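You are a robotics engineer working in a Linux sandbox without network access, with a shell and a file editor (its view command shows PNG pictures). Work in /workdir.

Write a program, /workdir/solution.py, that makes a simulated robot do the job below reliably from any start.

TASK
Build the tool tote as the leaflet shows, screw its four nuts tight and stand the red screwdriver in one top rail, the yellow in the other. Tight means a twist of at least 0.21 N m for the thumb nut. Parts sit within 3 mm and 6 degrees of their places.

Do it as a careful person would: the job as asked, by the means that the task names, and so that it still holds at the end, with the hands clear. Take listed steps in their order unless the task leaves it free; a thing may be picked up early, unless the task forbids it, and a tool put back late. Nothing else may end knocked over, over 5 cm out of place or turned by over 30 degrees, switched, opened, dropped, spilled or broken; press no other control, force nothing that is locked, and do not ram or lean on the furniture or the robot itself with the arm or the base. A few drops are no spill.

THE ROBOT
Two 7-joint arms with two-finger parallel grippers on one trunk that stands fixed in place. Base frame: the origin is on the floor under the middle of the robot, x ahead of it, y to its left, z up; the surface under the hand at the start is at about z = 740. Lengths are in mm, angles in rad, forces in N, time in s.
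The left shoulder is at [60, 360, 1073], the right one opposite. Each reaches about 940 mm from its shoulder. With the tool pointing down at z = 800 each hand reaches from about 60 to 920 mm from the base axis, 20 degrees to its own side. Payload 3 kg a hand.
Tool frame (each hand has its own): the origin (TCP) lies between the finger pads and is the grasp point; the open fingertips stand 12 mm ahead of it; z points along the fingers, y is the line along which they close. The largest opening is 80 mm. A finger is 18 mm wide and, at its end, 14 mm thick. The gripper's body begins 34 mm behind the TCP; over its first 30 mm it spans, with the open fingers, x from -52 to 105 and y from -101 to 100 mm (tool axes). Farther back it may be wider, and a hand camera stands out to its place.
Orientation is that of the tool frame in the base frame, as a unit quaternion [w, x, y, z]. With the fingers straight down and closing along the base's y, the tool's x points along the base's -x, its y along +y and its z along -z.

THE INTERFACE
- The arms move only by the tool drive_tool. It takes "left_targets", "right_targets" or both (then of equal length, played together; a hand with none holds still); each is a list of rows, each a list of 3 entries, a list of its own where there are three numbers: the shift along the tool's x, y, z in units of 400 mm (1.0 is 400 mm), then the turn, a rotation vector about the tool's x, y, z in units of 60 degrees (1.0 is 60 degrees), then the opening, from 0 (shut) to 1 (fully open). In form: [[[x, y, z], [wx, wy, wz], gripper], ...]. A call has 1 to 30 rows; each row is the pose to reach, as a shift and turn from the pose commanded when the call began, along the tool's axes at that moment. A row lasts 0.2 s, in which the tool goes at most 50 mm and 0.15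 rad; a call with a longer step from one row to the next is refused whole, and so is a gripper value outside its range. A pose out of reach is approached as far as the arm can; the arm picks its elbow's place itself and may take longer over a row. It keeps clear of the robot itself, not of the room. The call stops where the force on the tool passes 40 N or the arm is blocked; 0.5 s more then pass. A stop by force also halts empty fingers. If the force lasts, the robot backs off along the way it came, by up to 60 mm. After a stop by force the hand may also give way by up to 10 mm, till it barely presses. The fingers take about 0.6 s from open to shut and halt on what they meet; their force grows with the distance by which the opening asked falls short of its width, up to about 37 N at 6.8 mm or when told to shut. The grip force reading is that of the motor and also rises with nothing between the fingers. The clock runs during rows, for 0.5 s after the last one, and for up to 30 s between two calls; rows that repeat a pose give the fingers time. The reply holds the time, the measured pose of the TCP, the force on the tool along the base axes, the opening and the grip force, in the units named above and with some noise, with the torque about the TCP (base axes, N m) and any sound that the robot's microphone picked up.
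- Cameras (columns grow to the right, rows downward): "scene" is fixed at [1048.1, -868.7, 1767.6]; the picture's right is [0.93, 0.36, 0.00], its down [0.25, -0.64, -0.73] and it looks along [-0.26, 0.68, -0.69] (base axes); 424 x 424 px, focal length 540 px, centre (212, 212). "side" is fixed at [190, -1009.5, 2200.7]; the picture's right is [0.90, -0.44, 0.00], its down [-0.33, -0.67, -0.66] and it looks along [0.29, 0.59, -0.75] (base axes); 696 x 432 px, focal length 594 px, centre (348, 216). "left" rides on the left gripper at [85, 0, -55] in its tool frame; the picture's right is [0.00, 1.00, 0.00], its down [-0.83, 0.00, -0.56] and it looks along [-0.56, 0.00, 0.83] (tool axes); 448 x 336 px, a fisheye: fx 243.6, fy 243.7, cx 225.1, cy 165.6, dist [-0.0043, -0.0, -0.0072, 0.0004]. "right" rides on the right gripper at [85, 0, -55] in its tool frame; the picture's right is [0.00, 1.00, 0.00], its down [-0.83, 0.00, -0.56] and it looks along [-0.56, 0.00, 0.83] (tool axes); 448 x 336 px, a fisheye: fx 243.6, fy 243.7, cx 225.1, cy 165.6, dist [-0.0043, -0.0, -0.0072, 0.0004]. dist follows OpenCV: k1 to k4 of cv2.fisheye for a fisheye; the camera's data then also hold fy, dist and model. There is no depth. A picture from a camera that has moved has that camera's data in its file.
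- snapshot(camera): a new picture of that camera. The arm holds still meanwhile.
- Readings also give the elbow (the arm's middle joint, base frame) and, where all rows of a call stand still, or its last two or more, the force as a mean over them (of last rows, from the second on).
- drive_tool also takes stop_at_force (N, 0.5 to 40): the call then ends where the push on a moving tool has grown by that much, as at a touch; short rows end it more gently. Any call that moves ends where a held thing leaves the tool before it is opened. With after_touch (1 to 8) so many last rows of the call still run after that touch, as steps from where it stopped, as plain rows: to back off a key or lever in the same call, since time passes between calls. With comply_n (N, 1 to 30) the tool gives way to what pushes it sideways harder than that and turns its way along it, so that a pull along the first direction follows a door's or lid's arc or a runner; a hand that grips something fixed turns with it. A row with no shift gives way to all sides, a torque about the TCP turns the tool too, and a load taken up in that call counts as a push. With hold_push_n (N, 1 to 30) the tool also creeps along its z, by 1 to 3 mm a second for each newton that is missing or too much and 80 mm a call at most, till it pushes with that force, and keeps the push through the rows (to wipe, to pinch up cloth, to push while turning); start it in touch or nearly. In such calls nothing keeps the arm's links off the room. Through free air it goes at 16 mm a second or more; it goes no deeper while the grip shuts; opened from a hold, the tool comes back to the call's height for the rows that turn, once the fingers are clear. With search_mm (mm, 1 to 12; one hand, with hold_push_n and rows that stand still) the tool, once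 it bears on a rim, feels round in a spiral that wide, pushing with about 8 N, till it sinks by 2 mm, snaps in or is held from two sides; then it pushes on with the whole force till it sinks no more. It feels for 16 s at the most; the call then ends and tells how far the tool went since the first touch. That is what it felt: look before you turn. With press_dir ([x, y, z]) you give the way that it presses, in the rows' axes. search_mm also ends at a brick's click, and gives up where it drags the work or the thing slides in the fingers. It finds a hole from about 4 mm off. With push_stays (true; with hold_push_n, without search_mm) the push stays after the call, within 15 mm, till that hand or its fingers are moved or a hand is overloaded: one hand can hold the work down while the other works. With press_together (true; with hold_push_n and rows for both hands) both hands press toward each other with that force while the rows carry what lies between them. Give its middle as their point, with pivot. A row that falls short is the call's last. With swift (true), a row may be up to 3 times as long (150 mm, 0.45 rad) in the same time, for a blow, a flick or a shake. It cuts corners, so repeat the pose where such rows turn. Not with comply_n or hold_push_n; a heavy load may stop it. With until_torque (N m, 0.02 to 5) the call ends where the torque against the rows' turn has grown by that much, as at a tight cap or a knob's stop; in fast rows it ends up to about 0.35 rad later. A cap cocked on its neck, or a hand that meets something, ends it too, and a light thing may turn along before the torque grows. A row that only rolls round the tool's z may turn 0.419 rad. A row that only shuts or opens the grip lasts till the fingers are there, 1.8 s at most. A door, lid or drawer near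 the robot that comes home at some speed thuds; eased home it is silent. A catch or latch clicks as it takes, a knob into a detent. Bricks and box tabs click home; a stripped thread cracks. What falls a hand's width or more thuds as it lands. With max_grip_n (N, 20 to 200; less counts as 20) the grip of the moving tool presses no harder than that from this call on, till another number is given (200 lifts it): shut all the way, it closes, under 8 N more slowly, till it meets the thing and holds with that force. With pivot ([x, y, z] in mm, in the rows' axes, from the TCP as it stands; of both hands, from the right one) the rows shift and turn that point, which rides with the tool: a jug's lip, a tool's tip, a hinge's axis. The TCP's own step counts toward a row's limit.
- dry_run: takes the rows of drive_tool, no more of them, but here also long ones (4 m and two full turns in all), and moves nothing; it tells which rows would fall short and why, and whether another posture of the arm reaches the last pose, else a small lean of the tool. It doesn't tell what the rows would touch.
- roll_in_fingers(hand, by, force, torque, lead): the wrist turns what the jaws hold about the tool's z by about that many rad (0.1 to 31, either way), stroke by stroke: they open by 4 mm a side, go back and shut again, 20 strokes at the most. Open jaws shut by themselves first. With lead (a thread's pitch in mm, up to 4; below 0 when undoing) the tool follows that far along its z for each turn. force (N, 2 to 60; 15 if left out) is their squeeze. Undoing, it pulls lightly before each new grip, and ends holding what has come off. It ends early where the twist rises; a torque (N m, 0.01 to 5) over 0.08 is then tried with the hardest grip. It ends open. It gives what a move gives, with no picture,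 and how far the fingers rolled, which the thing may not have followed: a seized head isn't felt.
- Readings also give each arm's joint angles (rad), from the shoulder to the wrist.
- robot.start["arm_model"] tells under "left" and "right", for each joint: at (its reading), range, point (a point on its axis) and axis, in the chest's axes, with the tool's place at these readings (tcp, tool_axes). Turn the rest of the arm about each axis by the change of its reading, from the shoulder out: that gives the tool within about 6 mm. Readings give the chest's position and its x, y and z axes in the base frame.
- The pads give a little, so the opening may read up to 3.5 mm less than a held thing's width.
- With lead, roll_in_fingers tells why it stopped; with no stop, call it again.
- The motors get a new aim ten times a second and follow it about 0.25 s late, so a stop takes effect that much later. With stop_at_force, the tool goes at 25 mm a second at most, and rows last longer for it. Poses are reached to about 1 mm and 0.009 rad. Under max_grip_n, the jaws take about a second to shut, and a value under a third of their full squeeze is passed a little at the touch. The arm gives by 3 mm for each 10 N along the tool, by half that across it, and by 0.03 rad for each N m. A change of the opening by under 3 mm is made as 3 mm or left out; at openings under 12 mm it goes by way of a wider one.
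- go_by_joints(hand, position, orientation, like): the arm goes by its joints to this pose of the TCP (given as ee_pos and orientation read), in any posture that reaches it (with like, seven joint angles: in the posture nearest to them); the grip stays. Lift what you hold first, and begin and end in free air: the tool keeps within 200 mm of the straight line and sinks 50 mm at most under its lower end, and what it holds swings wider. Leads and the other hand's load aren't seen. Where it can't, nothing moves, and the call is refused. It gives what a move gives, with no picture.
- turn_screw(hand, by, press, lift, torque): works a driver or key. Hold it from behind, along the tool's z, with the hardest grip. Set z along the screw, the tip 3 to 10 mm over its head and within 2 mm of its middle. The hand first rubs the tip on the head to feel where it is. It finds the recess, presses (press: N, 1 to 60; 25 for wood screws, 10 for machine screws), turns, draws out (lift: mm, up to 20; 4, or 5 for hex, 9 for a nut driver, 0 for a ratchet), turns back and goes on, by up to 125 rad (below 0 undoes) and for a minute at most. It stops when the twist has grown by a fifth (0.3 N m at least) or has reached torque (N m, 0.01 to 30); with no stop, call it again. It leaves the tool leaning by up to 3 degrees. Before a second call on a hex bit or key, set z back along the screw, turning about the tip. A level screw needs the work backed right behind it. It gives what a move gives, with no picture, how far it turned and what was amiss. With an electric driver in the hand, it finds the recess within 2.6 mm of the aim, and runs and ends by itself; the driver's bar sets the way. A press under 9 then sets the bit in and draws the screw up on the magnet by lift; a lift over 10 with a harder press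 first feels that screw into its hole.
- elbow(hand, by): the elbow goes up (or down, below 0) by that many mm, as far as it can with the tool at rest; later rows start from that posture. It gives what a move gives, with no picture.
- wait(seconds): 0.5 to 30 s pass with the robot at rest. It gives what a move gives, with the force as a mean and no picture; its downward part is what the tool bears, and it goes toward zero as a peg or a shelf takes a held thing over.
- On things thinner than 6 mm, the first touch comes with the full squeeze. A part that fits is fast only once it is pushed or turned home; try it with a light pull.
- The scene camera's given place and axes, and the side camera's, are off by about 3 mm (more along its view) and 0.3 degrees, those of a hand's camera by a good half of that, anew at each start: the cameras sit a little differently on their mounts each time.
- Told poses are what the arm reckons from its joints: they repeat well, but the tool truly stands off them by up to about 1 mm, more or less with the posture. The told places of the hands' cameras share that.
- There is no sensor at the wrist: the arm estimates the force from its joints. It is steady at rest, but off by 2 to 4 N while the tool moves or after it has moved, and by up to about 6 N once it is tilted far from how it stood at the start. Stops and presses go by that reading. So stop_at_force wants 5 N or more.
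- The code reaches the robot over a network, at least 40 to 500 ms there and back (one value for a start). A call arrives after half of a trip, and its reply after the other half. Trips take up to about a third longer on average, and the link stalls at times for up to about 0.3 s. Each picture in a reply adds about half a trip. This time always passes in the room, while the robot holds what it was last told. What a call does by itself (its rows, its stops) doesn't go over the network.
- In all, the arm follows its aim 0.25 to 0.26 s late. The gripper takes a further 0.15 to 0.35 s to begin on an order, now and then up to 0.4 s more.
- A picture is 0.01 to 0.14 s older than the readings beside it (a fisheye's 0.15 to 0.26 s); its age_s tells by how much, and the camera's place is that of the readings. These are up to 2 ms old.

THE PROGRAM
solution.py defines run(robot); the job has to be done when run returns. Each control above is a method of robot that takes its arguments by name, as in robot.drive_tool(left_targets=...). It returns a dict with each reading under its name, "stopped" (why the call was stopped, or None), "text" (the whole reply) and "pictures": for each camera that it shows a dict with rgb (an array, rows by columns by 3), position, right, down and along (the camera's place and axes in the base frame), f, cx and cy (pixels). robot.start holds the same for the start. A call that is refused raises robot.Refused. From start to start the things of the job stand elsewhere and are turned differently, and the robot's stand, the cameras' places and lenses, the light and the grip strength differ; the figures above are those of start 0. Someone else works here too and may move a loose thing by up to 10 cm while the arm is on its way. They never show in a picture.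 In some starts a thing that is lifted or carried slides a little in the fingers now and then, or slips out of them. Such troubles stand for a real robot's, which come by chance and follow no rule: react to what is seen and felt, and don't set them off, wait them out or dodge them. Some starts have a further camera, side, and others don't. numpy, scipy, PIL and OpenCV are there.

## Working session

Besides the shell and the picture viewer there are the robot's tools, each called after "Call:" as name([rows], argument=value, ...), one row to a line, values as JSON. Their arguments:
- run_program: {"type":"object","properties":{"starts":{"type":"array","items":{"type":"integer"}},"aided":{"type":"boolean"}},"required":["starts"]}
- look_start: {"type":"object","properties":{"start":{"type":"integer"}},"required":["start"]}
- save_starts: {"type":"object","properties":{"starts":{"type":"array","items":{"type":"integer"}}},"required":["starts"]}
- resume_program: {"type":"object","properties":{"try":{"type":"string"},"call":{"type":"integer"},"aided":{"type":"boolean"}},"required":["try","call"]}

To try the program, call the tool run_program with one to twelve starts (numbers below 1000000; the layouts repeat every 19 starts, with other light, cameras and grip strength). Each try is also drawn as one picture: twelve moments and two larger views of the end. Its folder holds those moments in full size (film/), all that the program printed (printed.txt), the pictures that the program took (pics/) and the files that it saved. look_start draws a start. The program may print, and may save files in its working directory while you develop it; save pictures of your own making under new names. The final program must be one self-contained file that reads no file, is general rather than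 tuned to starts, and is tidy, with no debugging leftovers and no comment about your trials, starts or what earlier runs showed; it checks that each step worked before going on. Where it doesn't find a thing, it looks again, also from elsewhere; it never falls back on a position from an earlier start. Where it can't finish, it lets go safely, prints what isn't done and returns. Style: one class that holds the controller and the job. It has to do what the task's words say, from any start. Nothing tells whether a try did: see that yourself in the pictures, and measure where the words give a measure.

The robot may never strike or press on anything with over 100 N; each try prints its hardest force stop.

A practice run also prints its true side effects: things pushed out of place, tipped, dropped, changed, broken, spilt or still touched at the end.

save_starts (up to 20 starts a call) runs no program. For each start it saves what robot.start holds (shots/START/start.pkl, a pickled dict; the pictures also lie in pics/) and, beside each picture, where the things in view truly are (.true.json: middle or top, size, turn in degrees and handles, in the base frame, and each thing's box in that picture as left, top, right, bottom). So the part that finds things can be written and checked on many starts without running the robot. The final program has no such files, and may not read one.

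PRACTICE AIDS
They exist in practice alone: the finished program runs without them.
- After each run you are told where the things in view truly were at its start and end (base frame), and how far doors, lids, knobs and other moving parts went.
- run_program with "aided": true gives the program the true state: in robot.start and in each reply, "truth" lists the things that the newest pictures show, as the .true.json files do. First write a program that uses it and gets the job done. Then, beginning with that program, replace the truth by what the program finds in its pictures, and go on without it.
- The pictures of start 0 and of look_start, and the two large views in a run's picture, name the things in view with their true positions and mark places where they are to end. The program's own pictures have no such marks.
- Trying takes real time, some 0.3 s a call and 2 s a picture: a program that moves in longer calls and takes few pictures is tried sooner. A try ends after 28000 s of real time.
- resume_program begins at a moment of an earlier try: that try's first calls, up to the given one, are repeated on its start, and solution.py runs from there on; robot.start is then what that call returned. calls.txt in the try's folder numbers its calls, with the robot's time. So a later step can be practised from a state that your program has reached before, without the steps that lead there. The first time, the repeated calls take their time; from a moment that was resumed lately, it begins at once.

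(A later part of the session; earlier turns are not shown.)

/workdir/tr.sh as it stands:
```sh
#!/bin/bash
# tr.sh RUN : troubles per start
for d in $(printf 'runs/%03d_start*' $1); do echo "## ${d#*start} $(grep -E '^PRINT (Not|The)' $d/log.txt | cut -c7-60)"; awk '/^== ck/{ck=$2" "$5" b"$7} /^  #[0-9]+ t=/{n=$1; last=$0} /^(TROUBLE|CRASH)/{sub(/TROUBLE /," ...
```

Call:
run_program(starts=[200,201,202,203,204,205,206,207,208,209], aided=true)

```text
start 200: the program ran to its end; ended at 753 s after 343 calls; force stops 1, the hardest at 40 N; side effects: tote nut on the floor; picture: runs/028_start200/film.png
truly, at the start (base frame, mm): tote floor middle [730.0, 150.0, 793.0], turned -90.0 degrees; slotted corner post middle [679.0, -78.0, 777.0], turned 157.0 degrees; slotted corner post middle [638.0, -293.0, 777.0], turned -124.0 degrees; slotted corner post middle [736.0, -240.0, 777.0], turned 173.0 degrees; slotted corner post middle [667.0, -224.0, 777.0], turned 103.0 degrees; long side board middle [763.0, 471.0, 781.0], turned -85.0 degrees; short end board middle [643.0, 391.0, 781.0], turned -85.0 degrees; notched divider middle [706.0, 394.0, 783.0], turned -85.0 degrees; long side board middle [826.0, 476.0, 781.0], turned -85.0 degrees; short end board middle [632.0, 530.0, 781.0], turned -85.0 degrees; notched divider middle [694.0, 537.0, 783.0], turned -85.0 degrees; handle board middle [889.0, 481.0, 820.0], turned -85.0 degrees; top rail middle [573.0, 215.0, 745.0], turned -176.0 degrees; short screwdriver middle [831.0, -189.0, 812.0], turned -104.0 degrees; top rail middle [590.0, -141.0, 745.0], turned 170.0 degrees; short screwdriver middle [852.0, -104.0, 812.0], turned -104.0 degrees
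truly, at the end (base frame, mm): tote floor middle [730.0, 150.0, 793.0], turned -90.0 degrees; slotted corner post middle [670.0, 35.0, 791.0], turned -180.0 degrees; slotted corner post middle [638.0, -293.0, 777.0], turned -124.0 degrees; slotted corner post middle [790.0, 35.0, 791.0], turned 180.0 degrees; slotted corner post middle [667.0, -224.0, 777.0], turned 103.0 degrees; long side board middle [763.0, 471.0, 781.0], turned -85.0 degrees; short end board middle [643.0, 391.0, 781.0], turned -85.0 degrees; notched divider middle [706.0, 394.0, 783.0], turned -85.0 degrees; long side board middle [826.0, 476.0, 781.0], turned -85.0 degrees; short end board middle [632.0, 530.0, 781.0], turned -85.0 degrees; notched divider middle [694.0, 537.0, 783.0], turned -85.0 degrees; handle board middle [889.0, 481.0, 820.0], turned -85.0 degrees; top rail middle [605.0, 48.0, 745.0], turned -11.0 degrees; short screwdriver middle [831.0, -189.0, 812.0], turned -104.0 degrees; top rail middle [590.0, -141.0, 745.0], turned 170.0 degrees; short screwdriver middle [852.0, -104.0, 812.0], turned -104.0 degrees

start 201: the program ran to its end; ended at 1962 s after 1061 calls; force stops 1, the hardest at 40 N; side effects: none; picture: runs/028_start201/film.png
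truly, at the start (base frame, mm): tote floor middle [758.0, 44.0, 793.0], turned 176.0 degrees; slotted corner post middle [577.0, -143.0, 777.0], turned -82.0 degrees; slotted corner post middle [662.0, -325.0, 777.0], turned 31.0 degrees; slotted corner post middle [584.0, -85.0, 777.0], turned 176.0 degrees; slotted corner post middle [726.0, -328.0, 777.0], turned 35.0 degrees; long side board middle [718.0, 333.0, 781.0], turned -74.0 degrees; short end board middle [616.0, 231.0, 781.0], turned -74.0 degrees; notched divider middle [677.0, 246.0, 783.0], turned -74.0 degrees; long side board middle [779.0, 350.0, 781.0], turned -74.0 degrees; short end board middle [578.0, 366.0, 781.0], turned -74.0 degrees; notched divider middle [638.0, 385.0, 783.0], turned -74.0 degrees; handle board middle [839.0, 367.0, 820.0], turned -74.0 degrees; top rail middle [757.0, -140.0, 745.0], turned 109.0 degrees; short screwdriver middle [861.0, -343.0, 812.0], turned -114.0 degrees; top rail middle [711.0, -242.0, 745.0], turned -88.0 degrees; short screwdriver middle [896.0, -263.0, 812.0], turned -114.0 degrees
truly, at the end (base frame, mm): tote floor middle [642.0, -35.0, 793.0], turned -95.0 degrees; slotted corner post middle [572.0, -144.0, 791.0], turned -6.0 degrees; slotted corner post middle [594.0, 85.0, 791.0], turned -7.0 degrees; slotted corner post middle [692.0, -155.0, 791.0], turned -96.0 degrees; slotted corner post middle [713.0, 73.0, 791.0], turned 85.0 degrees; long side board middle [703.0, -40.0, 793.0], turned -95.0 degrees; short end board middle [579.0, 179.0, 747.0], turned -71.0 degrees; notched divider middle [645.0, -5.0, 791.0], turned -5.0 degrees; long side board middle [583.0, -30.0, 793.0], turned -95.0 degrees; short end board middle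 [653.0, 79.0, 793.0], turned -6.0 degrees; notched divider middle [713.0, 141.0, 743.0], turned 3.0 degrees; handle board middle [643.0, -34.0, 828.0], turned -95.0 degrees; top rail middle [633.0, -139.0, 833.0], turned -95.0 degrees; short screwdriver middle [861.0, -343.0, 812.0], turned -114.0 degrees; top rail middle [653.0, 69.0, 833.0], turned 85.0 degrees; short screwdriver middle [896.0, -263.0, 812.0], turned -114.0 degrees

start 202: the program ran to its end; ended at 1919 s after 1002 calls; force stops 0; side effects: tote nut on the floor; picture: runs/028_start202/film.png
truly, at the start (base frame, mm): tote floor middle [732.0, 120.0, 793.0], turned -12.0 degrees; slotted corner post middle [563.0, -350.0, 777.0], turned 36.0 degrees; slotted corner post middle [879.0, -197.0, 777.0], turned 178.0 degrees; slotted corner post middle [776.0, -472.0, 777.0], turned -131.0 degrees; slotted corner post middle [723.0, -360.0, 777.0], turned -8.0 degrees; long side board middle [742.0, 401.0, 781.0], turned -99.0 degrees; short end board middle [607.0, 351.0, 781.0], turned -99.0 degrees; notched divider middle [669.0, 340.0, 783.0], turned -99.0 degrees; long side board middle [804.0, 392.0, 781.0], turned -99.0 degrees; short end board middle [628.0, 489.0, 781.0], turned -99.0 degrees; notched divider middle [690.0, 482.0, 783.0], turned -99.0 degrees; handle board middle [867.0, 383.0, 820.0], turned -99.0 degrees; top rail middle [701.0, -74.0, 745.0], turned -73.0 degrees; short screwdriver middle [917.0, -366.0, 812.0], turned -93.0 degrees; top rail middle [772.0, -232.0, 745.0], turned -91.0 degrees; short screwdriver middle [922.0, -278.0, 812.0], turned -93.0 degrees
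truly, at the end (base frame, mm): tote floor middle [671.0, 11.0, 793.0], turned -62.0 degrees; slotted corner post middle [672.0, 140.0, 791.0], turned 28.0 degrees; slotted corner post middle [778.0, -64.0, 791.0], turned -62.0 degrees; slotted corner post middle [672.0, -119.0, 791.0], turned -152.0 degrees; slotted corner post middle [565.0, 84.0, 791.0], turned -62.0 degrees; long side board middle [725.0, 40.0, 793.0], turned -62.0 degrees; short end board middle [617.0, 112.0, 793.0], turned -153.0 degrees; notched divider middle [658.0, 37.0, 791.0], turned -152.0 degrees; long side board middle [617.0, -17.0, 793.0], turned 118.0 degrees; short end board middle [726.0, -91.0, 793.0], turned -152.0 degrees; notched divider middle [700.0, -46.0, 761.0], turned -152.0 degrees; handle board middle [886.0, 255.0, 762.0], turned -122.0 degrees; top rail middle [720.0, -82.0, 833.0], turned -62.0 degrees; short screwdriver middle [917.0, -366.0, 812.0], turned -93.0 degrees; top rail middle [623.0, 103.0, 833.0], turned 118.0 degrees; short screwdriver middle [922.0, -278.0, 812.0], turned -93.0 degrees

start 203: the program ran to its end; ended at 2282 s after 1077 calls; force stops 0; side effects: none; picture: runs/028_start203/film.png
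truly, at the start (base frame, mm): tote floor middle [722.0, 66.0, 793.0], turned -178.0 degrees; slotted corner post middle [842.0, -368.0, 777.0], turned -21.0 degrees; slotted corner post middle [861.0, -72.0, 777.0], turned 2.0 degrees; slotted corner post middle [590.0, -376.0, 777.0], turned -169.0 degrees; slotted corner post middle [782.0, -74.0, 777.0], turned -127.0 degrees; long side board middle [718.0, 339.0, 781.0], turned -94.0 degrees; short end board middle [588.0, 278.0, 781.0], turned -94.0 degrees; notched divider middle [650.0, 272.0, 783.0], turned -94.0 degrees; long side board middle [781.0, 335.0, 781.0], turned -94.0 degrees; short end board middle [597.0, 418.0, 781.0], turned -94.0 degrees; notched divider middle [660.0, 415.0, 783.0], turned -94.0 degrees; handle board middle [844.0, 331.0, 820.0], turned -94.0 degrees; top rail middle [784.0, -169.0, 745.0], turned 95.0 degrees; short screwdriver middle [927.0, -315.0, 812.0], turned -76.0 degrees; top rail middle [719.0, -301.0, 745.0], turned 150.0 degrees; short screwdriver middle [906.0, -230.0, 812.0], turned -76.0 degrees
truly, at the end (base frame, mm): tote floor middle [634.0, -8.0, 793.0], turned -92.0 degrees; slotted corner post middle [698.0, 105.0, 791.0], turned -92.0 degrees; slotted corner post middle [579.0, 109.0, 791.0], turned -2.0 degrees; slotted corner post middle [571.0, -122.0, 791.0], turned -91.0 degrees; slotted corner post middle [691.0, -125.0, 791.0], turned -91.0 degrees; long side board middle [694.0, -10.0, 793.0], turned -92.0 degrees; short end board middle [630.0, -124.0, 793.0], turned 178.0 degrees; notched divider middle [633.0, -38.0, 791.0], turned 178.0 degrees; long side board middle [574.0, -6.0, 793.0], turned 88.0 degrees; short end board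 middle [638.0, 162.0, 763.0], turned 122.0 degrees; notched divider middle [637.0, 55.0, 761.0], turned 178.0 degrees; handle board middle [844.0, 330.0, 820.0], turned -94.0 degrees; top rail middle [815.0, -156.0, 745.0], turned -90.0 degrees; short screwdriver middle [927.0, -315.0, 812.0], turned -76.0 degrees; top rail middle [719.0, -301.0, 745.0], turned 150.0 degrees; short screwdriver middle [906.0, -230.0, 812.0], turned -76.0 degrees

start 204: the program ran to its end; ended at 1648 s after 938 calls; force stops 0; side effects: none; picture: runs/028_start204/film.png
truly, at the start (base frame, mm): tote floor middle [788.0, -76.0, 793.0], turned -101.0 degrees; slotted corner post middle [574.0, 94.0, 777.0], turned 155.0 degrees; slotted corner post middle [558.0, -257.0, 777.0], turned 177.0 degrees; slotted corner post middle [617.0, -288.0, 777.0], turned 73.0 degrees; slotted corner post middle [567.0, -376.0, 777.0], turned 168.0 degrees; long side board middle [738.0, 299.0, 781.0], turned -101.0 degrees; short end board middle [601.0, 253.0, 781.0], turned -101.0 degrees; notched divider middle [663.0, 240.0, 783.0], turned -101.0 degrees; long side board middle [800.0, 287.0, 781.0], turned -101.0 degrees; short end board middle [627.0, 391.0, 781.0], turned -101.0 degrees; notched divider middle [689.0, 381.0, 783.0], turned -101.0 degrees; handle board middle [862.0, 276.0, 820.0], turned -101.0 degrees; top rail middle [573.0, -54.0, 745.0], turned 12.0 degrees; short screwdriver middle [736.0, -452.0, 812.0], turned -116.0 degrees; top rail middle [803.0, -283.0, 745.0], turned -84.0 degrees; short screwdriver middle [775.0, -373.0, 812.0], turned -116.0 degrees
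truly, at the end (base frame, mm): tote floor middle [641.0, -24.0, 793.0], turned -86.0 degrees; slotted corner post middle [572.0, 86.0, 791.0], turned -175.0 degrees; slotted corner post middle [709.0, -135.0, 791.0], turned -176.0 degrees; slotted corner post middle [588.0, -144.0, 791.0], turned 94.0 degrees; slotted corner post middle [693.0, 95.0, 791.0], turned -176.0 degrees; long side board middle [593.0, -21.0, 797.0], turned -81.0 degrees; short end board middle [647.0, -140.0, 793.0], turned -176.0 degrees; notched divider middle [606.0, 10.0, 761.0], turned 135.0 degrees; long side board middle [701.0, -21.0, 793.0], turned 94.0 degrees; short end board middle [633.0, 91.0, 793.0], turned -176.0 degrees; notched divider middle [690.0, 388.0, 783.0], turned -101.0 degrees; handle board middle [866.0, 275.0, 820.0], turned -101.0 degrees; top rail middle [613.0, -304.0, 745.0], turned 60.0 degrees; short screwdriver middle [735.0, -452.0, 812.0], turned -116.0 degrees; top rail middle [803.0, -283.0, 745.0], turned -84.0 degrees; short screwdriver middle [773.0, -373.0, 812.0], turned -116.0 degrees

start 205: the program ran to its end; ended at 2059 s after 1018 calls; force stops 0; side effects: tote side on the floor; picture: runs/028_start205/film.png
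truly, at the start (base frame, mm): tote floor middle [705.0, 18.0, 793.0], turned -86.0 degrees; slotted corner post middle [761.0, -348.0, 777.0], turned -98.0 degrees; slotted corner post middle [580.0, -133.0, 777.0], turned -79.0 degrees; slotted corner post middle [864.0, -149.0, 777.0], turned -126.0 degrees; slotted corner post middle [672.0, -407.0, 777.0], turned -94.0 degrees; long side board middle [742.0, 342.0, 781.0], turned -78.0 degrees; short end board middle [634.0, 247.0, 781.0], turned -78.0 degrees; notched divider middle [696.0, 259.0, 783.0], turned -78.0 degrees; long side board middle [803.0, 356.0, 781.0], turned -78.0 degrees; short end board middle [604.0, 384.0, 781.0], turned -78.0 degrees; notched divider middle [665.0, 399.0, 783.0], turned -78.0 degrees; handle board middle [865.0, 369.0, 820.0], turned -78.0 degrees; top rail middle [735.0, -191.0, 745.0], turned 79.0 degrees; short screwdriver middle [929.0, -360.0, 812.0], turned -96.0 degrees; top rail middle [723.0, -282.0, 745.0], turned -89.0 degrees; short screwdriver middle [939.0, -272.0, 812.0], turned -96.0 degrees
truly, at the end (base frame, mm): tote floor middle [622.0, 5.0, 793.0], turned -94.0 degrees; slotted corner post middle [674.0, -114.0, 791.0], turned -93.0 degrees; slotted corner post middle [570.0, 124.0, 791.0], turned -93.0 degrees; slotted corner post middle [689.0, 115.0, 791.0], turned -94.0 degrees; slotted corner post middle [554.0, -106.0, 791.0], turned -93.0 degrees; long side board middle [681.0, 1.0, 793.0], turned -93.0 degrees; short end board middle [629.0, 120.0, 793.0], turned -4.0 degrees; notched divider middle [624.0, 35.0, 791.0], turned -4.0 degrees; long side board middle [518.0, 499.0, 3.0], turned -71.0 degrees; short end board middle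 [615.0, -110.0, 793.0], turned 176.0 degrees; notched divider middle [620.0, -25.0, 791.0], turned -4.0 degrees; handle board middle [804.0, 123.0, 754.0], turned -94.0 degrees; top rail middle [629.0, 109.0, 833.0], turned 86.0 degrees; short screwdriver middle [929.0, -360.0, 812.0], turned -96.0 degrees; top rail middle [616.0, -99.0, 833.0], turned -94.0 degrees; short screwdriver middle [939.0, -272.0, 812.0], turned -96.0 degrees

start 206: the program ran to its end; ended at 2085 s after 1021 calls; force stops 0; side effects: none; picture: runs/028_start206/film.png
truly, at the start (base frame, mm): tote floor middle [705.0, 59.0, 793.0], turned 14.0 degrees; slotted corner post middle [593.0, -344.0, 777.0], turned -168.0 degrees; slotted corner post middle [577.0, -216.0, 777.0], turned -6.0 degrees; slotted corner post middle [679.0, -443.0, 777.0], turned 164.0 degrees; slotted corner post middle [618.0, -137.0, 777.0], turned 64.0 degrees; long side board middle [710.0, 360.0, 781.0], turned -94.0 degrees; short end board middle [580.0, 298.0, 781.0], turned -94.0 degrees; notched divider middle [643.0, 292.0, 783.0], turned -94.0 degrees; long side board middle [773.0, 356.0, 781.0], turned -94.0 degrees; short end board middle [589.0, 438.0, 781.0], turned -94.0 degrees; notched divider middle [652.0, 436.0, 783.0], turned -94.0 degrees; handle board middle [836.0, 352.0, 820.0], turned -94.0 degrees; top rail middle [749.0, -115.0, 745.0], turned 89.0 degrees; short screwdriver middle [929.0, -311.0, 812.0], turned -90.0 degrees; top rail middle [715.0, -250.0, 745.0], turned 145.0 degrees; short screwdriver middle [929.0, -223.0, 812.0], turned -90.0 degrees
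truly, at the end (base frame, mm): tote floor middle [638.0, -14.0, 793.0], turned 86.0 degrees; slotted corner post middle [587.0, 105.0, 791.0], turned 86.0 degrees; slotted corner post middle [570.0, -125.0, 791.0], turned 86.0 degrees; slotted corner post middle [707.0, 96.0, 791.0], turned 177.0 degrees; slotted corner post middle [690.0, -134.0, 791.0], turned 86.0 degrees; long side board middle [578.0, -11.0, 793.0], turned -95.0 degrees; short end board middle [647.0, 101.0, 793.0], turned -4.0 degrees; notched divider middle [638.0, -17.0, 765.0], turned -4.0 degrees; long side board middle [699.0, -19.0, 793.0], turned 86.0 degrees; short end board middle [630.0, -129.0, 793.0], turned -4.0 degrees; notched divider middle [633.0, -78.0, 761.0], turned 176.0 degrees; handle board middle [657.0, -7.0, 841.0], turned -95.0 degrees; top rail middle [827.0, -346.0, 745.0], turned 30.0 degrees; short screwdriver middle [929.0, -311.0, 812.0], turned -90.0 degrees; top rail middle [715.0, -250.0, 745.0], turned 145.0 degrees; short screwdriver middle [929.0, -223.0, 812.0], turned -90.0 degrees

start 207: the program ran to its end; ended at 2398 s after 1189 calls; force stops 2, the hardest at 40 N; side effects: none; picture: runs/028_start207/film.png
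truly, at the start (base frame, mm): tote floor middle [721.0, 8.0, 793.0], turned -179.0 degrees; slotted corner post middle [707.0, -123.0, 777.0], turned 54.0 degrees; slotted corner post middle [606.0, -451.0, 777.0], turned -60.0 degrees; slotted corner post middle [851.0, -151.0, 777.0], turned -134.0 degrees; slotted corner post middle [573.0, -181.0, 777.0], turned 145.0 degrees; long side board middle [729.0, 297.0, 781.0], turned -85.0 degrees; short end board middle [610.0, 217.0, 781.0], turned -85.0 degrees; notched divider middle [673.0, 220.0, 783.0], turned -85.0 degrees; long side board middle [792.0, 303.0, 781.0], turned -85.0 degrees; short end board middle [598.0, 356.0, 781.0], turned -85.0 degrees; notched divider middle [660.0, 364.0, 783.0], turned -85.0 degrees; handle board middle [855.0, 308.0, 820.0], turned -85.0 degrees; top rail middle [716.0, -205.0, 745.0], turned 85.0 degrees; short screwdriver middle [890.0, -399.0, 812.0], turned -85.0 degrees; top rail middle [700.0, -300.0, 745.0], turned -89.0 degrees; short screwdriver middle [883.0, -312.0, 812.0], turned -85.0 degrees
truly, at the end (base frame, mm): tote floor middle [657.0, -56.0, 793.0], turned -104.0 degrees; slotted corner post middle [688.0, -182.0, 791.0], turned 76.0 degrees; slotted corner post middle [626.0, 70.0, 791.0], turned -103.0 degrees; slotted corner post middle [743.0, 41.0, 791.0], turned -104.0 degrees; slotted corner post middle [571.0, -153.0, 791.0], turned -103.0 degrees; long side board middle [716.0, -71.0, 793.0], turned -104.0 degrees; short end board middle [685.0, 56.0, 793.0], turned -14.0 degrees; notched divider middle [650.0, -85.0, 791.0], turned -14.0 degrees; long side board middle [599.0, -42.0, 793.0], turned 76.0 degrees; short end board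 middle [630.0, -167.0, 793.0], turned 166.0 degrees; notched divider middle [540.0, 328.0, 751.0], turned -7.0 degrees; handle board middle [657.0, -56.0, 828.0], turned -104.0 degrees; top rail middle [633.0, -157.0, 833.0], turned -104.0 degrees; short screwdriver middle [890.0, -399.0, 812.0], turned -85.0 degrees; top rail middle [681.0, 45.0, 833.0], turned 76.0 degrees; short screwdriver middle [883.0, -312.0, 812.0], turned -85.0 degrees

start 208: the program ran to its end; ended at 2523 s after 1403 calls; force stops 0; side effects: none; picture: runs/028_start208/film.png
truly, at the start (base frame, mm): tote floor middle [764.0, 81.0, 793.0], turned 173.0 degrees; slotted corner post middle [581.0, 46.0, 777.0], turned 176.0 degrees; slotted corner post middle [788.0, -73.0, 777.0], turned 67.0 degrees; slotted corner post middle [579.0, -5.0, 777.0], turned -82.0 degrees; slotted corner post middle [622.0, -398.0, 777.0], turned 131.0 degrees; long side board middle [742.0, 354.0, 781.0], turned -81.0 degrees; short end board middle [628.0, 265.0, 781.0], turned -81.0 degrees; notched divider middle [691.0, 273.0, 783.0], turned -81.0 degrees; long side board middle [804.0, 364.0, 781.0], turned -81.0 degrees; short end board middle [606.0, 403.0, 781.0], turned -81.0 degrees; notched divider middle [668.0, 415.0, 783.0], turned -81.0 degrees; handle board middle [866.0, 375.0, 820.0], turned -81.0 degrees; top rail middle [733.0, -161.0, 745.0], turned 85.0 degrees; short screwdriver middle [776.0, -339.0, 812.0], turned -73.0 degrees; top rail middle [900.0, -382.0, 745.0], turned -82.0 degrees; short screwdriver middle [750.0, -255.0, 812.0], turned -73.0 degrees
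truly, at the end (base frame, mm): tote floor middle [613.0, 14.0, 793.0], turned -90.0 degrees; slotted corner post middle [553.0, 128.0, 791.0], turned 180.0 degrees; slotted corner post middle [674.0, -102.0, 791.0], turned -180.0 degrees; slotted corner post middle [673.0, 128.0, 791.0], turned -90.0 degrees; slotted corner post middle [554.0, -102.0, 791.0], turned -90.0 degrees; long side board middle [674.0, 13.0, 793.0], turned -90.0 degrees; short end board middle [614.0, -102.0, 793.0], turned 0.0 degrees; notched divider middle [611.0, 224.0, 759.0], turned -81.0 degrees; long side board middle [719.0, 347.0, 765.0], turned -81.0 degrees; short end board middle [576.0, 356.0, 755.0], turned -81.0 degrees; notched divider middle [613.0, -50.0, 761.0], turned 0.0 degrees; handle board middle [613.0, 20.0, 835.0], turned -90.0 degrees; top rail middle [817.0, -190.0, 745.0], turned 30.0 degrees; short screwdriver middle [776.0, -339.0, 812.0], turned -73.0 degrees; top rail middle [900.0, -382.0, 745.0], turned -82.0 degrees; short screwdriver middle [750.0, -255.0, 812.0], turned -73.0 degrees

start 209: the program ran to its end; ended at 2135 s after 1160 calls; force stops 1, the hardest at 40 N; side effects: none; picture: runs/028_start209/film.png
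truly, at the start (base frame, mm): tote floor middle [696.0, 125.0, 793.0], turned -81.0 degrees; slotted corner post middle [865.0, 174.0, 777.0], turned -139.0 degrees; slotted corner post middle [608.0, -67.0, 777.0], turned 81.0 degrees; slotted corner post middle [690.0, -371.0, 777.0], turned 4.0 degrees; slotted corner post middle [550.0, 5.0, 777.0], turned -50.0 degrees; long side board middle [723.0, 466.0, 781.0], turned -79.0 degrees; short end board middle [613.0, 373.0, 781.0], turned -79.0 degrees; notched divider middle [675.0, 383.0, 783.0], turned -79.0 degrees; long side board middle [785.0, 477.0, 781.0], turned -79.0 degrees; short end board middle [586.0, 511.0, 781.0], turned -79.0 degrees; notched divider middle [648.0, 525.0, 783.0], turned -79.0 degrees; handle board middle [847.0, 489.0, 820.0], turned -79.0 degrees; top rail middle [719.0, -100.0, 745.0], turned -82.0 degrees; short screwdriver middle [753.0, -293.0, 812.0], turned -61.0 degrees; top rail middle [877.0, -77.0, 745.0], turned 11.0 degrees; short screwdriver middle [710.0, -217.0, 812.0], turned -61.0 degrees
truly, at the end (base frame, mm): tote floor middle [645.0, 13.0, 793.0], turned -72.0 degrees; slotted corner post middle [737.0, -79.0, 791.0], turned -163.0 degrees; slotted corner post middle [623.0, -114.0, 791.0], turned 107.0 degrees; slotted corner post middle [554.0, 104.0, 791.0], turned 18.0 degrees; slotted corner post middle [668.0, 140.0, 791.0], turned -72.0 degrees; long side board middle [588.0, -4.0, 793.0], turned -73.0 degrees; short end board middle [611.0, 123.0, 793.0], turned -163.0 degrees; notched divider middle [636.0, 42.0, 791.0], turned -163.0 degrees; long side board middle [702.0, 29.0, 793.0], turned 108.0 degrees; short end board middle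 [680.0, -96.0, 793.0], turned -163.0 degrees; notched divider middle [654.0, -16.0, 791.0], turned 17.0 degrees; handle board middle [645.0, 13.0, 828.0], turned -73.0 degrees; top rail middle [614.0, 111.0, 833.0], turned 107.0 degrees; short screwdriver middle [751.0, -292.0, 812.0], turned -60.0 degrees; top rail middle [676.0, -87.0, 833.0], turned -73.0 degrees; short screwdriver middle [710.0, -216.0, 812.0], turned -61.0 degrees
```

```bash
cd /workdir && ls && ./tr.sh 28 | head -150
```

```text
__pycache__
ba.py
base.txt
bt.sh
cam.py
chk.py
cl.sh
dck.py
dry.py
dry.sh
ed.py
ev.py
fall.py
fuzz.py
fz.sh
iv.py
lg.sh
mk.sh
mkset.py
off.py
pics
rect.py
resc.py
resc2.py
rs.py
rs2.py
rs3.py
rsm.py
runs
sh.py
shots
solution.py
src
start0
steps.py
strip.py
t.py
t2.py
tl.py
tl.sh
tq.py
tr.sh
v
w.py
x
## 200 The run ends at post
  ck2 t=190.6 b2 #106 a top rail was dropped at row 8 of 27 _bring_floor>clear_way>put_aside>set_down>travel>_drop_drive
  ck3 t=388.9 b2 #191 the right arm did not get where it was sent _<genexpr>>rescue>slide>_drop_drive>drive
  ck4 t=616.4 b2 #286 a thumb nut is not where it was _<genexpr>>rescue>slide>come_to>sight
  ck5 t=721.0 b2 #339 a thumb nut that had fallen was drawn into the open _<genexpr>>rescue>slide
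  ck5 t=721.0 b2 #339 GIVING UP post
## 201 The run ends at red
  ck3 t=222.6 b2 #132 a thumb nut was dropped at row 9 of 30 _bring_floor>clear_way>put_aside>set_down>travel>_drop_drive
  ck9 t=447.5 b4 #258 a short board was dropped at row 3 of 15 _put_in>bring_over>travel>_drop_drive
  ck12 t=600.6 b5 #323 a short board can't be brought to its place _step+
  ck13 t=700.1 b5 #366 GIVING UP short
  ck14 t=750.1 b6 #414 a long board was dropped at row 7 of 18 _put_in>bring_over>travel>_drop_drive
  ck15 t=875.7 b6 #466 a long board that had fallen was drawn into the open _<genexpr>>rescue>slide
  ck21 t=1130.4 b8 #609 a divider was dropped at row 13 of 15 _put_in>bring_over>travel>_drop_drive
  ck23 t=1250.4 b9 #685 a divider was dropped at row 11 of 21 _put_in>bring_over>travel>_drop_drive
  ck24 t=1363.1 b9 #736 a divider that had fallen was drawn into the open _<genexpr>>rescue>slide+
  ck27 t=1587.8 b9 #829 a divider can't be brought to its place _step
  ck27 t=1587.8 b9 #829 GIVING UP divider
## 202 The run ends at red
  ck0 t=91.9 b0 #65 a corner post slipped out of the fingers _put_in>bring_over>pick>move>_drop_drive>drive>check_grips
  ck7 t=399.5 b4 #224 a short board was dropped at row 13 of 14 _put_in>bring_over>travel>_drop_drive
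  ck11 t=591.6 b7 #339 a long board was dropped at row 1 of 27 _put_in>bring_over>travel>_drop_drive
  ck13 t=705.5 b8 #413 a divider was dropped at row 17 of 18 _put_in>bring_over>travel>_drop_drive
  ck16 t=855.9 b9 #492 a divider was dropped at row 19 of 22 _put_in>bring_over>travel>_drop_drive
  ck18 t=1002.6 b9 #538 a divider can't be brought to its place _step
  ck18 t=1002.6 b9 #538 GIVING UP divider
  ck19 t=1081.3 b10 #586 a handle board was dropped at row 6 of 25 _put_in>bring_over>travel>_drop_drive
  ck21 t=1205.8 b10 #628 a handle board can't be brought to its place _step
  ck21 t=1205.8 b10 #628 GIVING UP handle
  ck24 t=1369.2 b13 #750 a thumb nut was dropped at row 1 of 13 _set_nut>bring_over>travel>_drop_drive
  ck26 t=1488.1 b14 #820 a thumb nut was dropped at row 7 of 15 _set_nut>bring_over>travel>_drop_drive
  ck30 t=1666.1 b16 #909 a thumb nut can't be brought to its place _step+
  ck31 t=1894.3 b16 #998 GIVING UP nut
## 203 The run ends at handle
  ck4 t=304.5 b2 #140 a corner post was dropped at row 14 of 25 _put_in>bring_over>travel>_drop_drive
  ck9 t=586.5 b4 #265 a short board was dropped at row 6 of 19 _put_in>bring_over>travel>_drop_drive
  ck13 t=793.6 b5 #356 a short board was dropped at row 8 of 17 _put_in>bring_over>travel>_drop_drive
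  ck15 t=928.8 b5 #396 a short board can't be brought to its place _step
  ck15 t=928.8 b5 #396 GIVING UP short
  ck16 t=999.9 b6 #444 a long board was dropped at row 1 of 18 _put_in>bring_over>travel>_drop_drive
  ck20 t=1246.0 b8 #561 a divider was dropped at row 4 of 17 _put_in>bring_over>travel>_drop_drive
  ck24 t=1466.8 b9 #660 a divider was dropped at row 18 of 18 _put_in>bring_over>travel>_drop_drive
  ck26 t=1609.7 b9 #702 a divider can't be brought to its place _step
  ck26 t=1609.7 b9 #702 GIVING UP divider
  ck27 t=1703.9 b10 #750 a handle board was dropped at row 1 of 19 _put_in>bring_over>travel>_drop_drive
  ck28 t=1804.0 b10 #870 a handle board does not go into its place _put_in
  ck29 t=1979.0 b10 #966 a handle board does not go into its place _go_on_with>put_in+
  ck30 t=2130.8 b10 #1069 GIVING UP handle
## 204 The run ends at divider
  ck7 t=331.4 b4 #196 a thumb nut was dropped at row 1 of 12 _bring_floor>clear_way>make_room><genexpr>>shift_block>pull_block>put_aside>set_down>travel>_drop_drive
  ck10 t=476.9 b4 #266 a thumb nut is not where it was _bring_floor>clear_way>put_aside>pick>take_hold>come_to>sight
  ck15 t=702.7 b6 #408 a long board was dropped at row 12 of 19 _put_in>bring_over>travel>_drop_drive
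  ck16 t=816.1 b6 #457 the left arm did not get where it was sent _<genexpr>>rescue>pick>take_hold>grip>_drop_drive>drive
  ck16 t=816.1 b6 #458 the left arm did not get where it was sent _take_stock>back_off>grip>_drop_drive>drive
  ck16 t=816.1 b6 #460 the left arm did not get where it was sent _take_stock>back_off>move>_drop_drive>drive
  ck16 t=816.1 b6 #460 GIVING UP long
  ck18 t=923.8 b7 #518 a long board was dropped at row 10 of 30 _put_in>bring_over>travel>_drop_drive
  ck22 t=1105.2 b8 #615 a divider was dropped at row 11 of 16 _put_in>bring_over>travel>_drop_drive
  ck23 t=1352.3 b8 #771 a divider does not go into its place _put_in
  ck24 t=1463.8 b8 #852 a divider does not go into its place _go_on_with>put_in+
  ck25 t=1563.1 b8 #929 GIVING UP divider
## 205 The run ends at red
  ck6 t=336.7 b5 #179 a short board was dropped at row 6 of 22 _put_in>bring_over>travel>_drop_drive
  ck7 t=458.5 b5 #229 a short board that had fallen was drawn into the open _<genexpr>>rescue>slide
  ck11 t=654.3 b6 #327 a long board was dropped at row 1 of 17 _put_in>bring_over>travel>_drop_drive
  ck14 t=812.7 b7 #412 a long board was dropped at row 16 of 21 _put_in>bring_over>travel>_drop_drive
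  ck14 t=812.7 b7 #514 not all parts can be found _take_stock>survey
  ck14 t=812.7 b7 #514 GIVING UP long
  ck15 t=1137.7 b8 #563 a divider was dropped at row 3 of 16 _put_in>bring_over>travel>_drop_drive
  ck20 t=1399.0 b10 #696 a handle board was dropped at row 12 of 20 _put_in>bring_over>travel>_drop_drive
  ck22 t=1525.0 b10 #737 a handle board can't be brought to its place _step
  ck22 t=1525.0 b10 #737 GIVING UP handle
  ck23 t=1592.5 b11 #787 a top rail was dropped at row 4 of 16 _put_in>bring_over>travel>_drop_drive
  ck24 t=1714.9 b11 #832 a top rail is not where it was _<genexpr>>rescue>pick>take_hold>come_to>sight
## 206 The run ends at handle
  ck5 t=345.8 b2 #162 a corner post was dropped at row 3 of 21 _put_in>bring_over>travel>_drop_drive
  ck11 t=630.4 b4 #286 a short board was dropped at row 8 of 17 _put_in>bring_over>travel>_drop_drive
  ck14 t=854.7 b6 #385 a long board was dropped at row 1 of 19 _put_in>bring_over>travel>_drop_drive
  ck17 t=1040.9 b7 #477 a long board was dropped at row 30 of 32 _put_in>bring_over>travel>_drop_drive
  ck21 t=1267.5 b8 #577 a divider slipped out of the fingers _put_in>bring_over>pick>move>_drop_drive>drive>check_grips
  ck21 t=1267.5 b8 #578 the left arm did not get where it was sent _take_stock>back_off>move>_drop_drive>drive
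  ck24 t=1462.5 b10 #676 a handle board was dropped at row 15 of 20 _put_in>bring_over>travel>_drop_drive
  ck26 t=1643.4 b10 #813 a handle board does not go into its place _go_on_with>put_in++
  ck28 t=1944.5 b10 #1014 GIVING UP handle
## 207 The run ends at red
  ck2 t=211.0 b2 #109 a top rail was dropped at row 2 of 16 _bring_floor>clear_way>put_aside>set_down>travel>_drop_drive
  ck10 t=530.0 b5 #276 a short board was dropped at row 3 of 23 _put_in>bring_over>travel>_drop_drive
  ck11 t=650.3 b5 #328 a short board that had fallen was drawn into the open _<genexpr>>rescue>slide
  ck17 t=930.4 b7 #464 a long board was dropped at row 3 of 21 _put_in>bring_over>travel>_drop_drive
  ck18 t=1044.1 b7 #514 a long board that had fallen was drawn into the open _<genexpr>>rescue>slide+
  ck24 t=1423.0 b9 #771 a divider does not go into its place _put_in
  ck25 t=1571.1 b9 #793 a divider was dropped at row 6 of 23 _go_on_with>put_in>bring_over>travel>_drop_drive
  ck27 t=1797.6 b9 #874 a divider can't be brought to its place _step
  ck27 t=1797.6 b9 #874 GIVING UP divider
  ck28 t=1854.5 b10 #922 a handle board was dropped at row 3 of 20 _put_in>bring_over>travel>_drop_drive
  ck32 t=2130.7 b13 #1051 a thumb nut is not where it was _set_nut>bring_over>pick>take_hold>come_to>sight
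## 208 The run ends at handle
  ck0 t=96.3 b0 #73 a corner post slipped out of the fingers _put_in>lower>feel>_drop_drive>drive>check_grips
  ck6 t=398.9 b2 #226 a thumb nut was dropped at row 2 of 17 _bring_floor>clear_way>put_aside>set_down>travel>_drop_drive
  ck10 t=598.1 b2 #323 a corner post slipped out of the fingers _put_in>bring_over>pick>move>_drop_drive>drive>check_grips
  ck12 t=710.5 b3 #391 a corner post slipped out of the fingers _put_in>bring_over>travel>_drop_drive>drive>check_grips
  ck16 t=949.8 b5 #509 a short board was dropped at row 2 of 16 _put_in>bring_over>travel>_drop_drive
  ck16 t=949.8 b5 #612 not all parts can be found _take_stock>survey
  ck16 t=949.8 b5 #612 GIVING UP short
  ck19 t=1329.5 b7 #697 a long board was dropped at row 5 of 21 _put_in>bring_over>travel>_drop_drive
  ck19 t=1329.5 b7 #802 not all parts can be found _take_stock>survey
  ck19 t=1329.5 b7 #802 GIVING UP long
  ck20 t=1630.6 b8 #851 a divider was dropped at row 2 of 17 _put_in>bring_over>travel>_drop_drive
  ck23 t=1794.0 b9 #919 a divider can't be brought to its place _step+
  ck24 t=1892.9 b9 #961 GIVING UP divider
  ck25 t=1946.9 b10 #1010 a handle board was dropped at row 20 of 20 _put_in>bring_over>travel>_drop_drive
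  ck27 t=2113.7 b10 #1159 a handle board does not go into its place _go_on_with>put_in++
  ck29 t=2387.5 b10 #1396 GIVING UP handle
## 209 The run ends at red
  ck14 t=542.0 b6 #305 a long board was dropped at row 12 of 19 _put_in>bring_over>travel>_drop_drive
  ck19 t=819.5 b9 #459 a divider was dropped at row 3 of 23 _put_in>bring_over>travel>_drop_drive
  ck20 t=930.3 b9 #510 a divider that had fallen was drawn into the open _<genexpr>>rescue>slide+
  ck25 t=1227.3 b10 #664 a handle board was dropped at row 3 of 23 _put_in>bring_over>travel>_drop_drive
  ck26 t=1341.1 b10 #716 a handle board that had fallen was drawn into the open _<genexpr>>rescue>slide
  ck28 t=1475.1 b10 #768 a handle board slipped out of the fingers _go_on_with>hand_over>travel>_drop_drive>drive>check_grips
  ck31 t=1613.1 b11 #852 a top rail was dropped at row 14 of 19 _put_in>bring_over>travel>_drop_drive
  ck33 t=1735.8 b12 #923 a top rail was dropped at row 3 of 21 _put_in>bring_over>travel>_drop_drive
  ck38 t=1976.2 b16 #1072 a thumb nut was dropped at row 1 of 16 _put_aside>set_down>travel>_drop_drive
```

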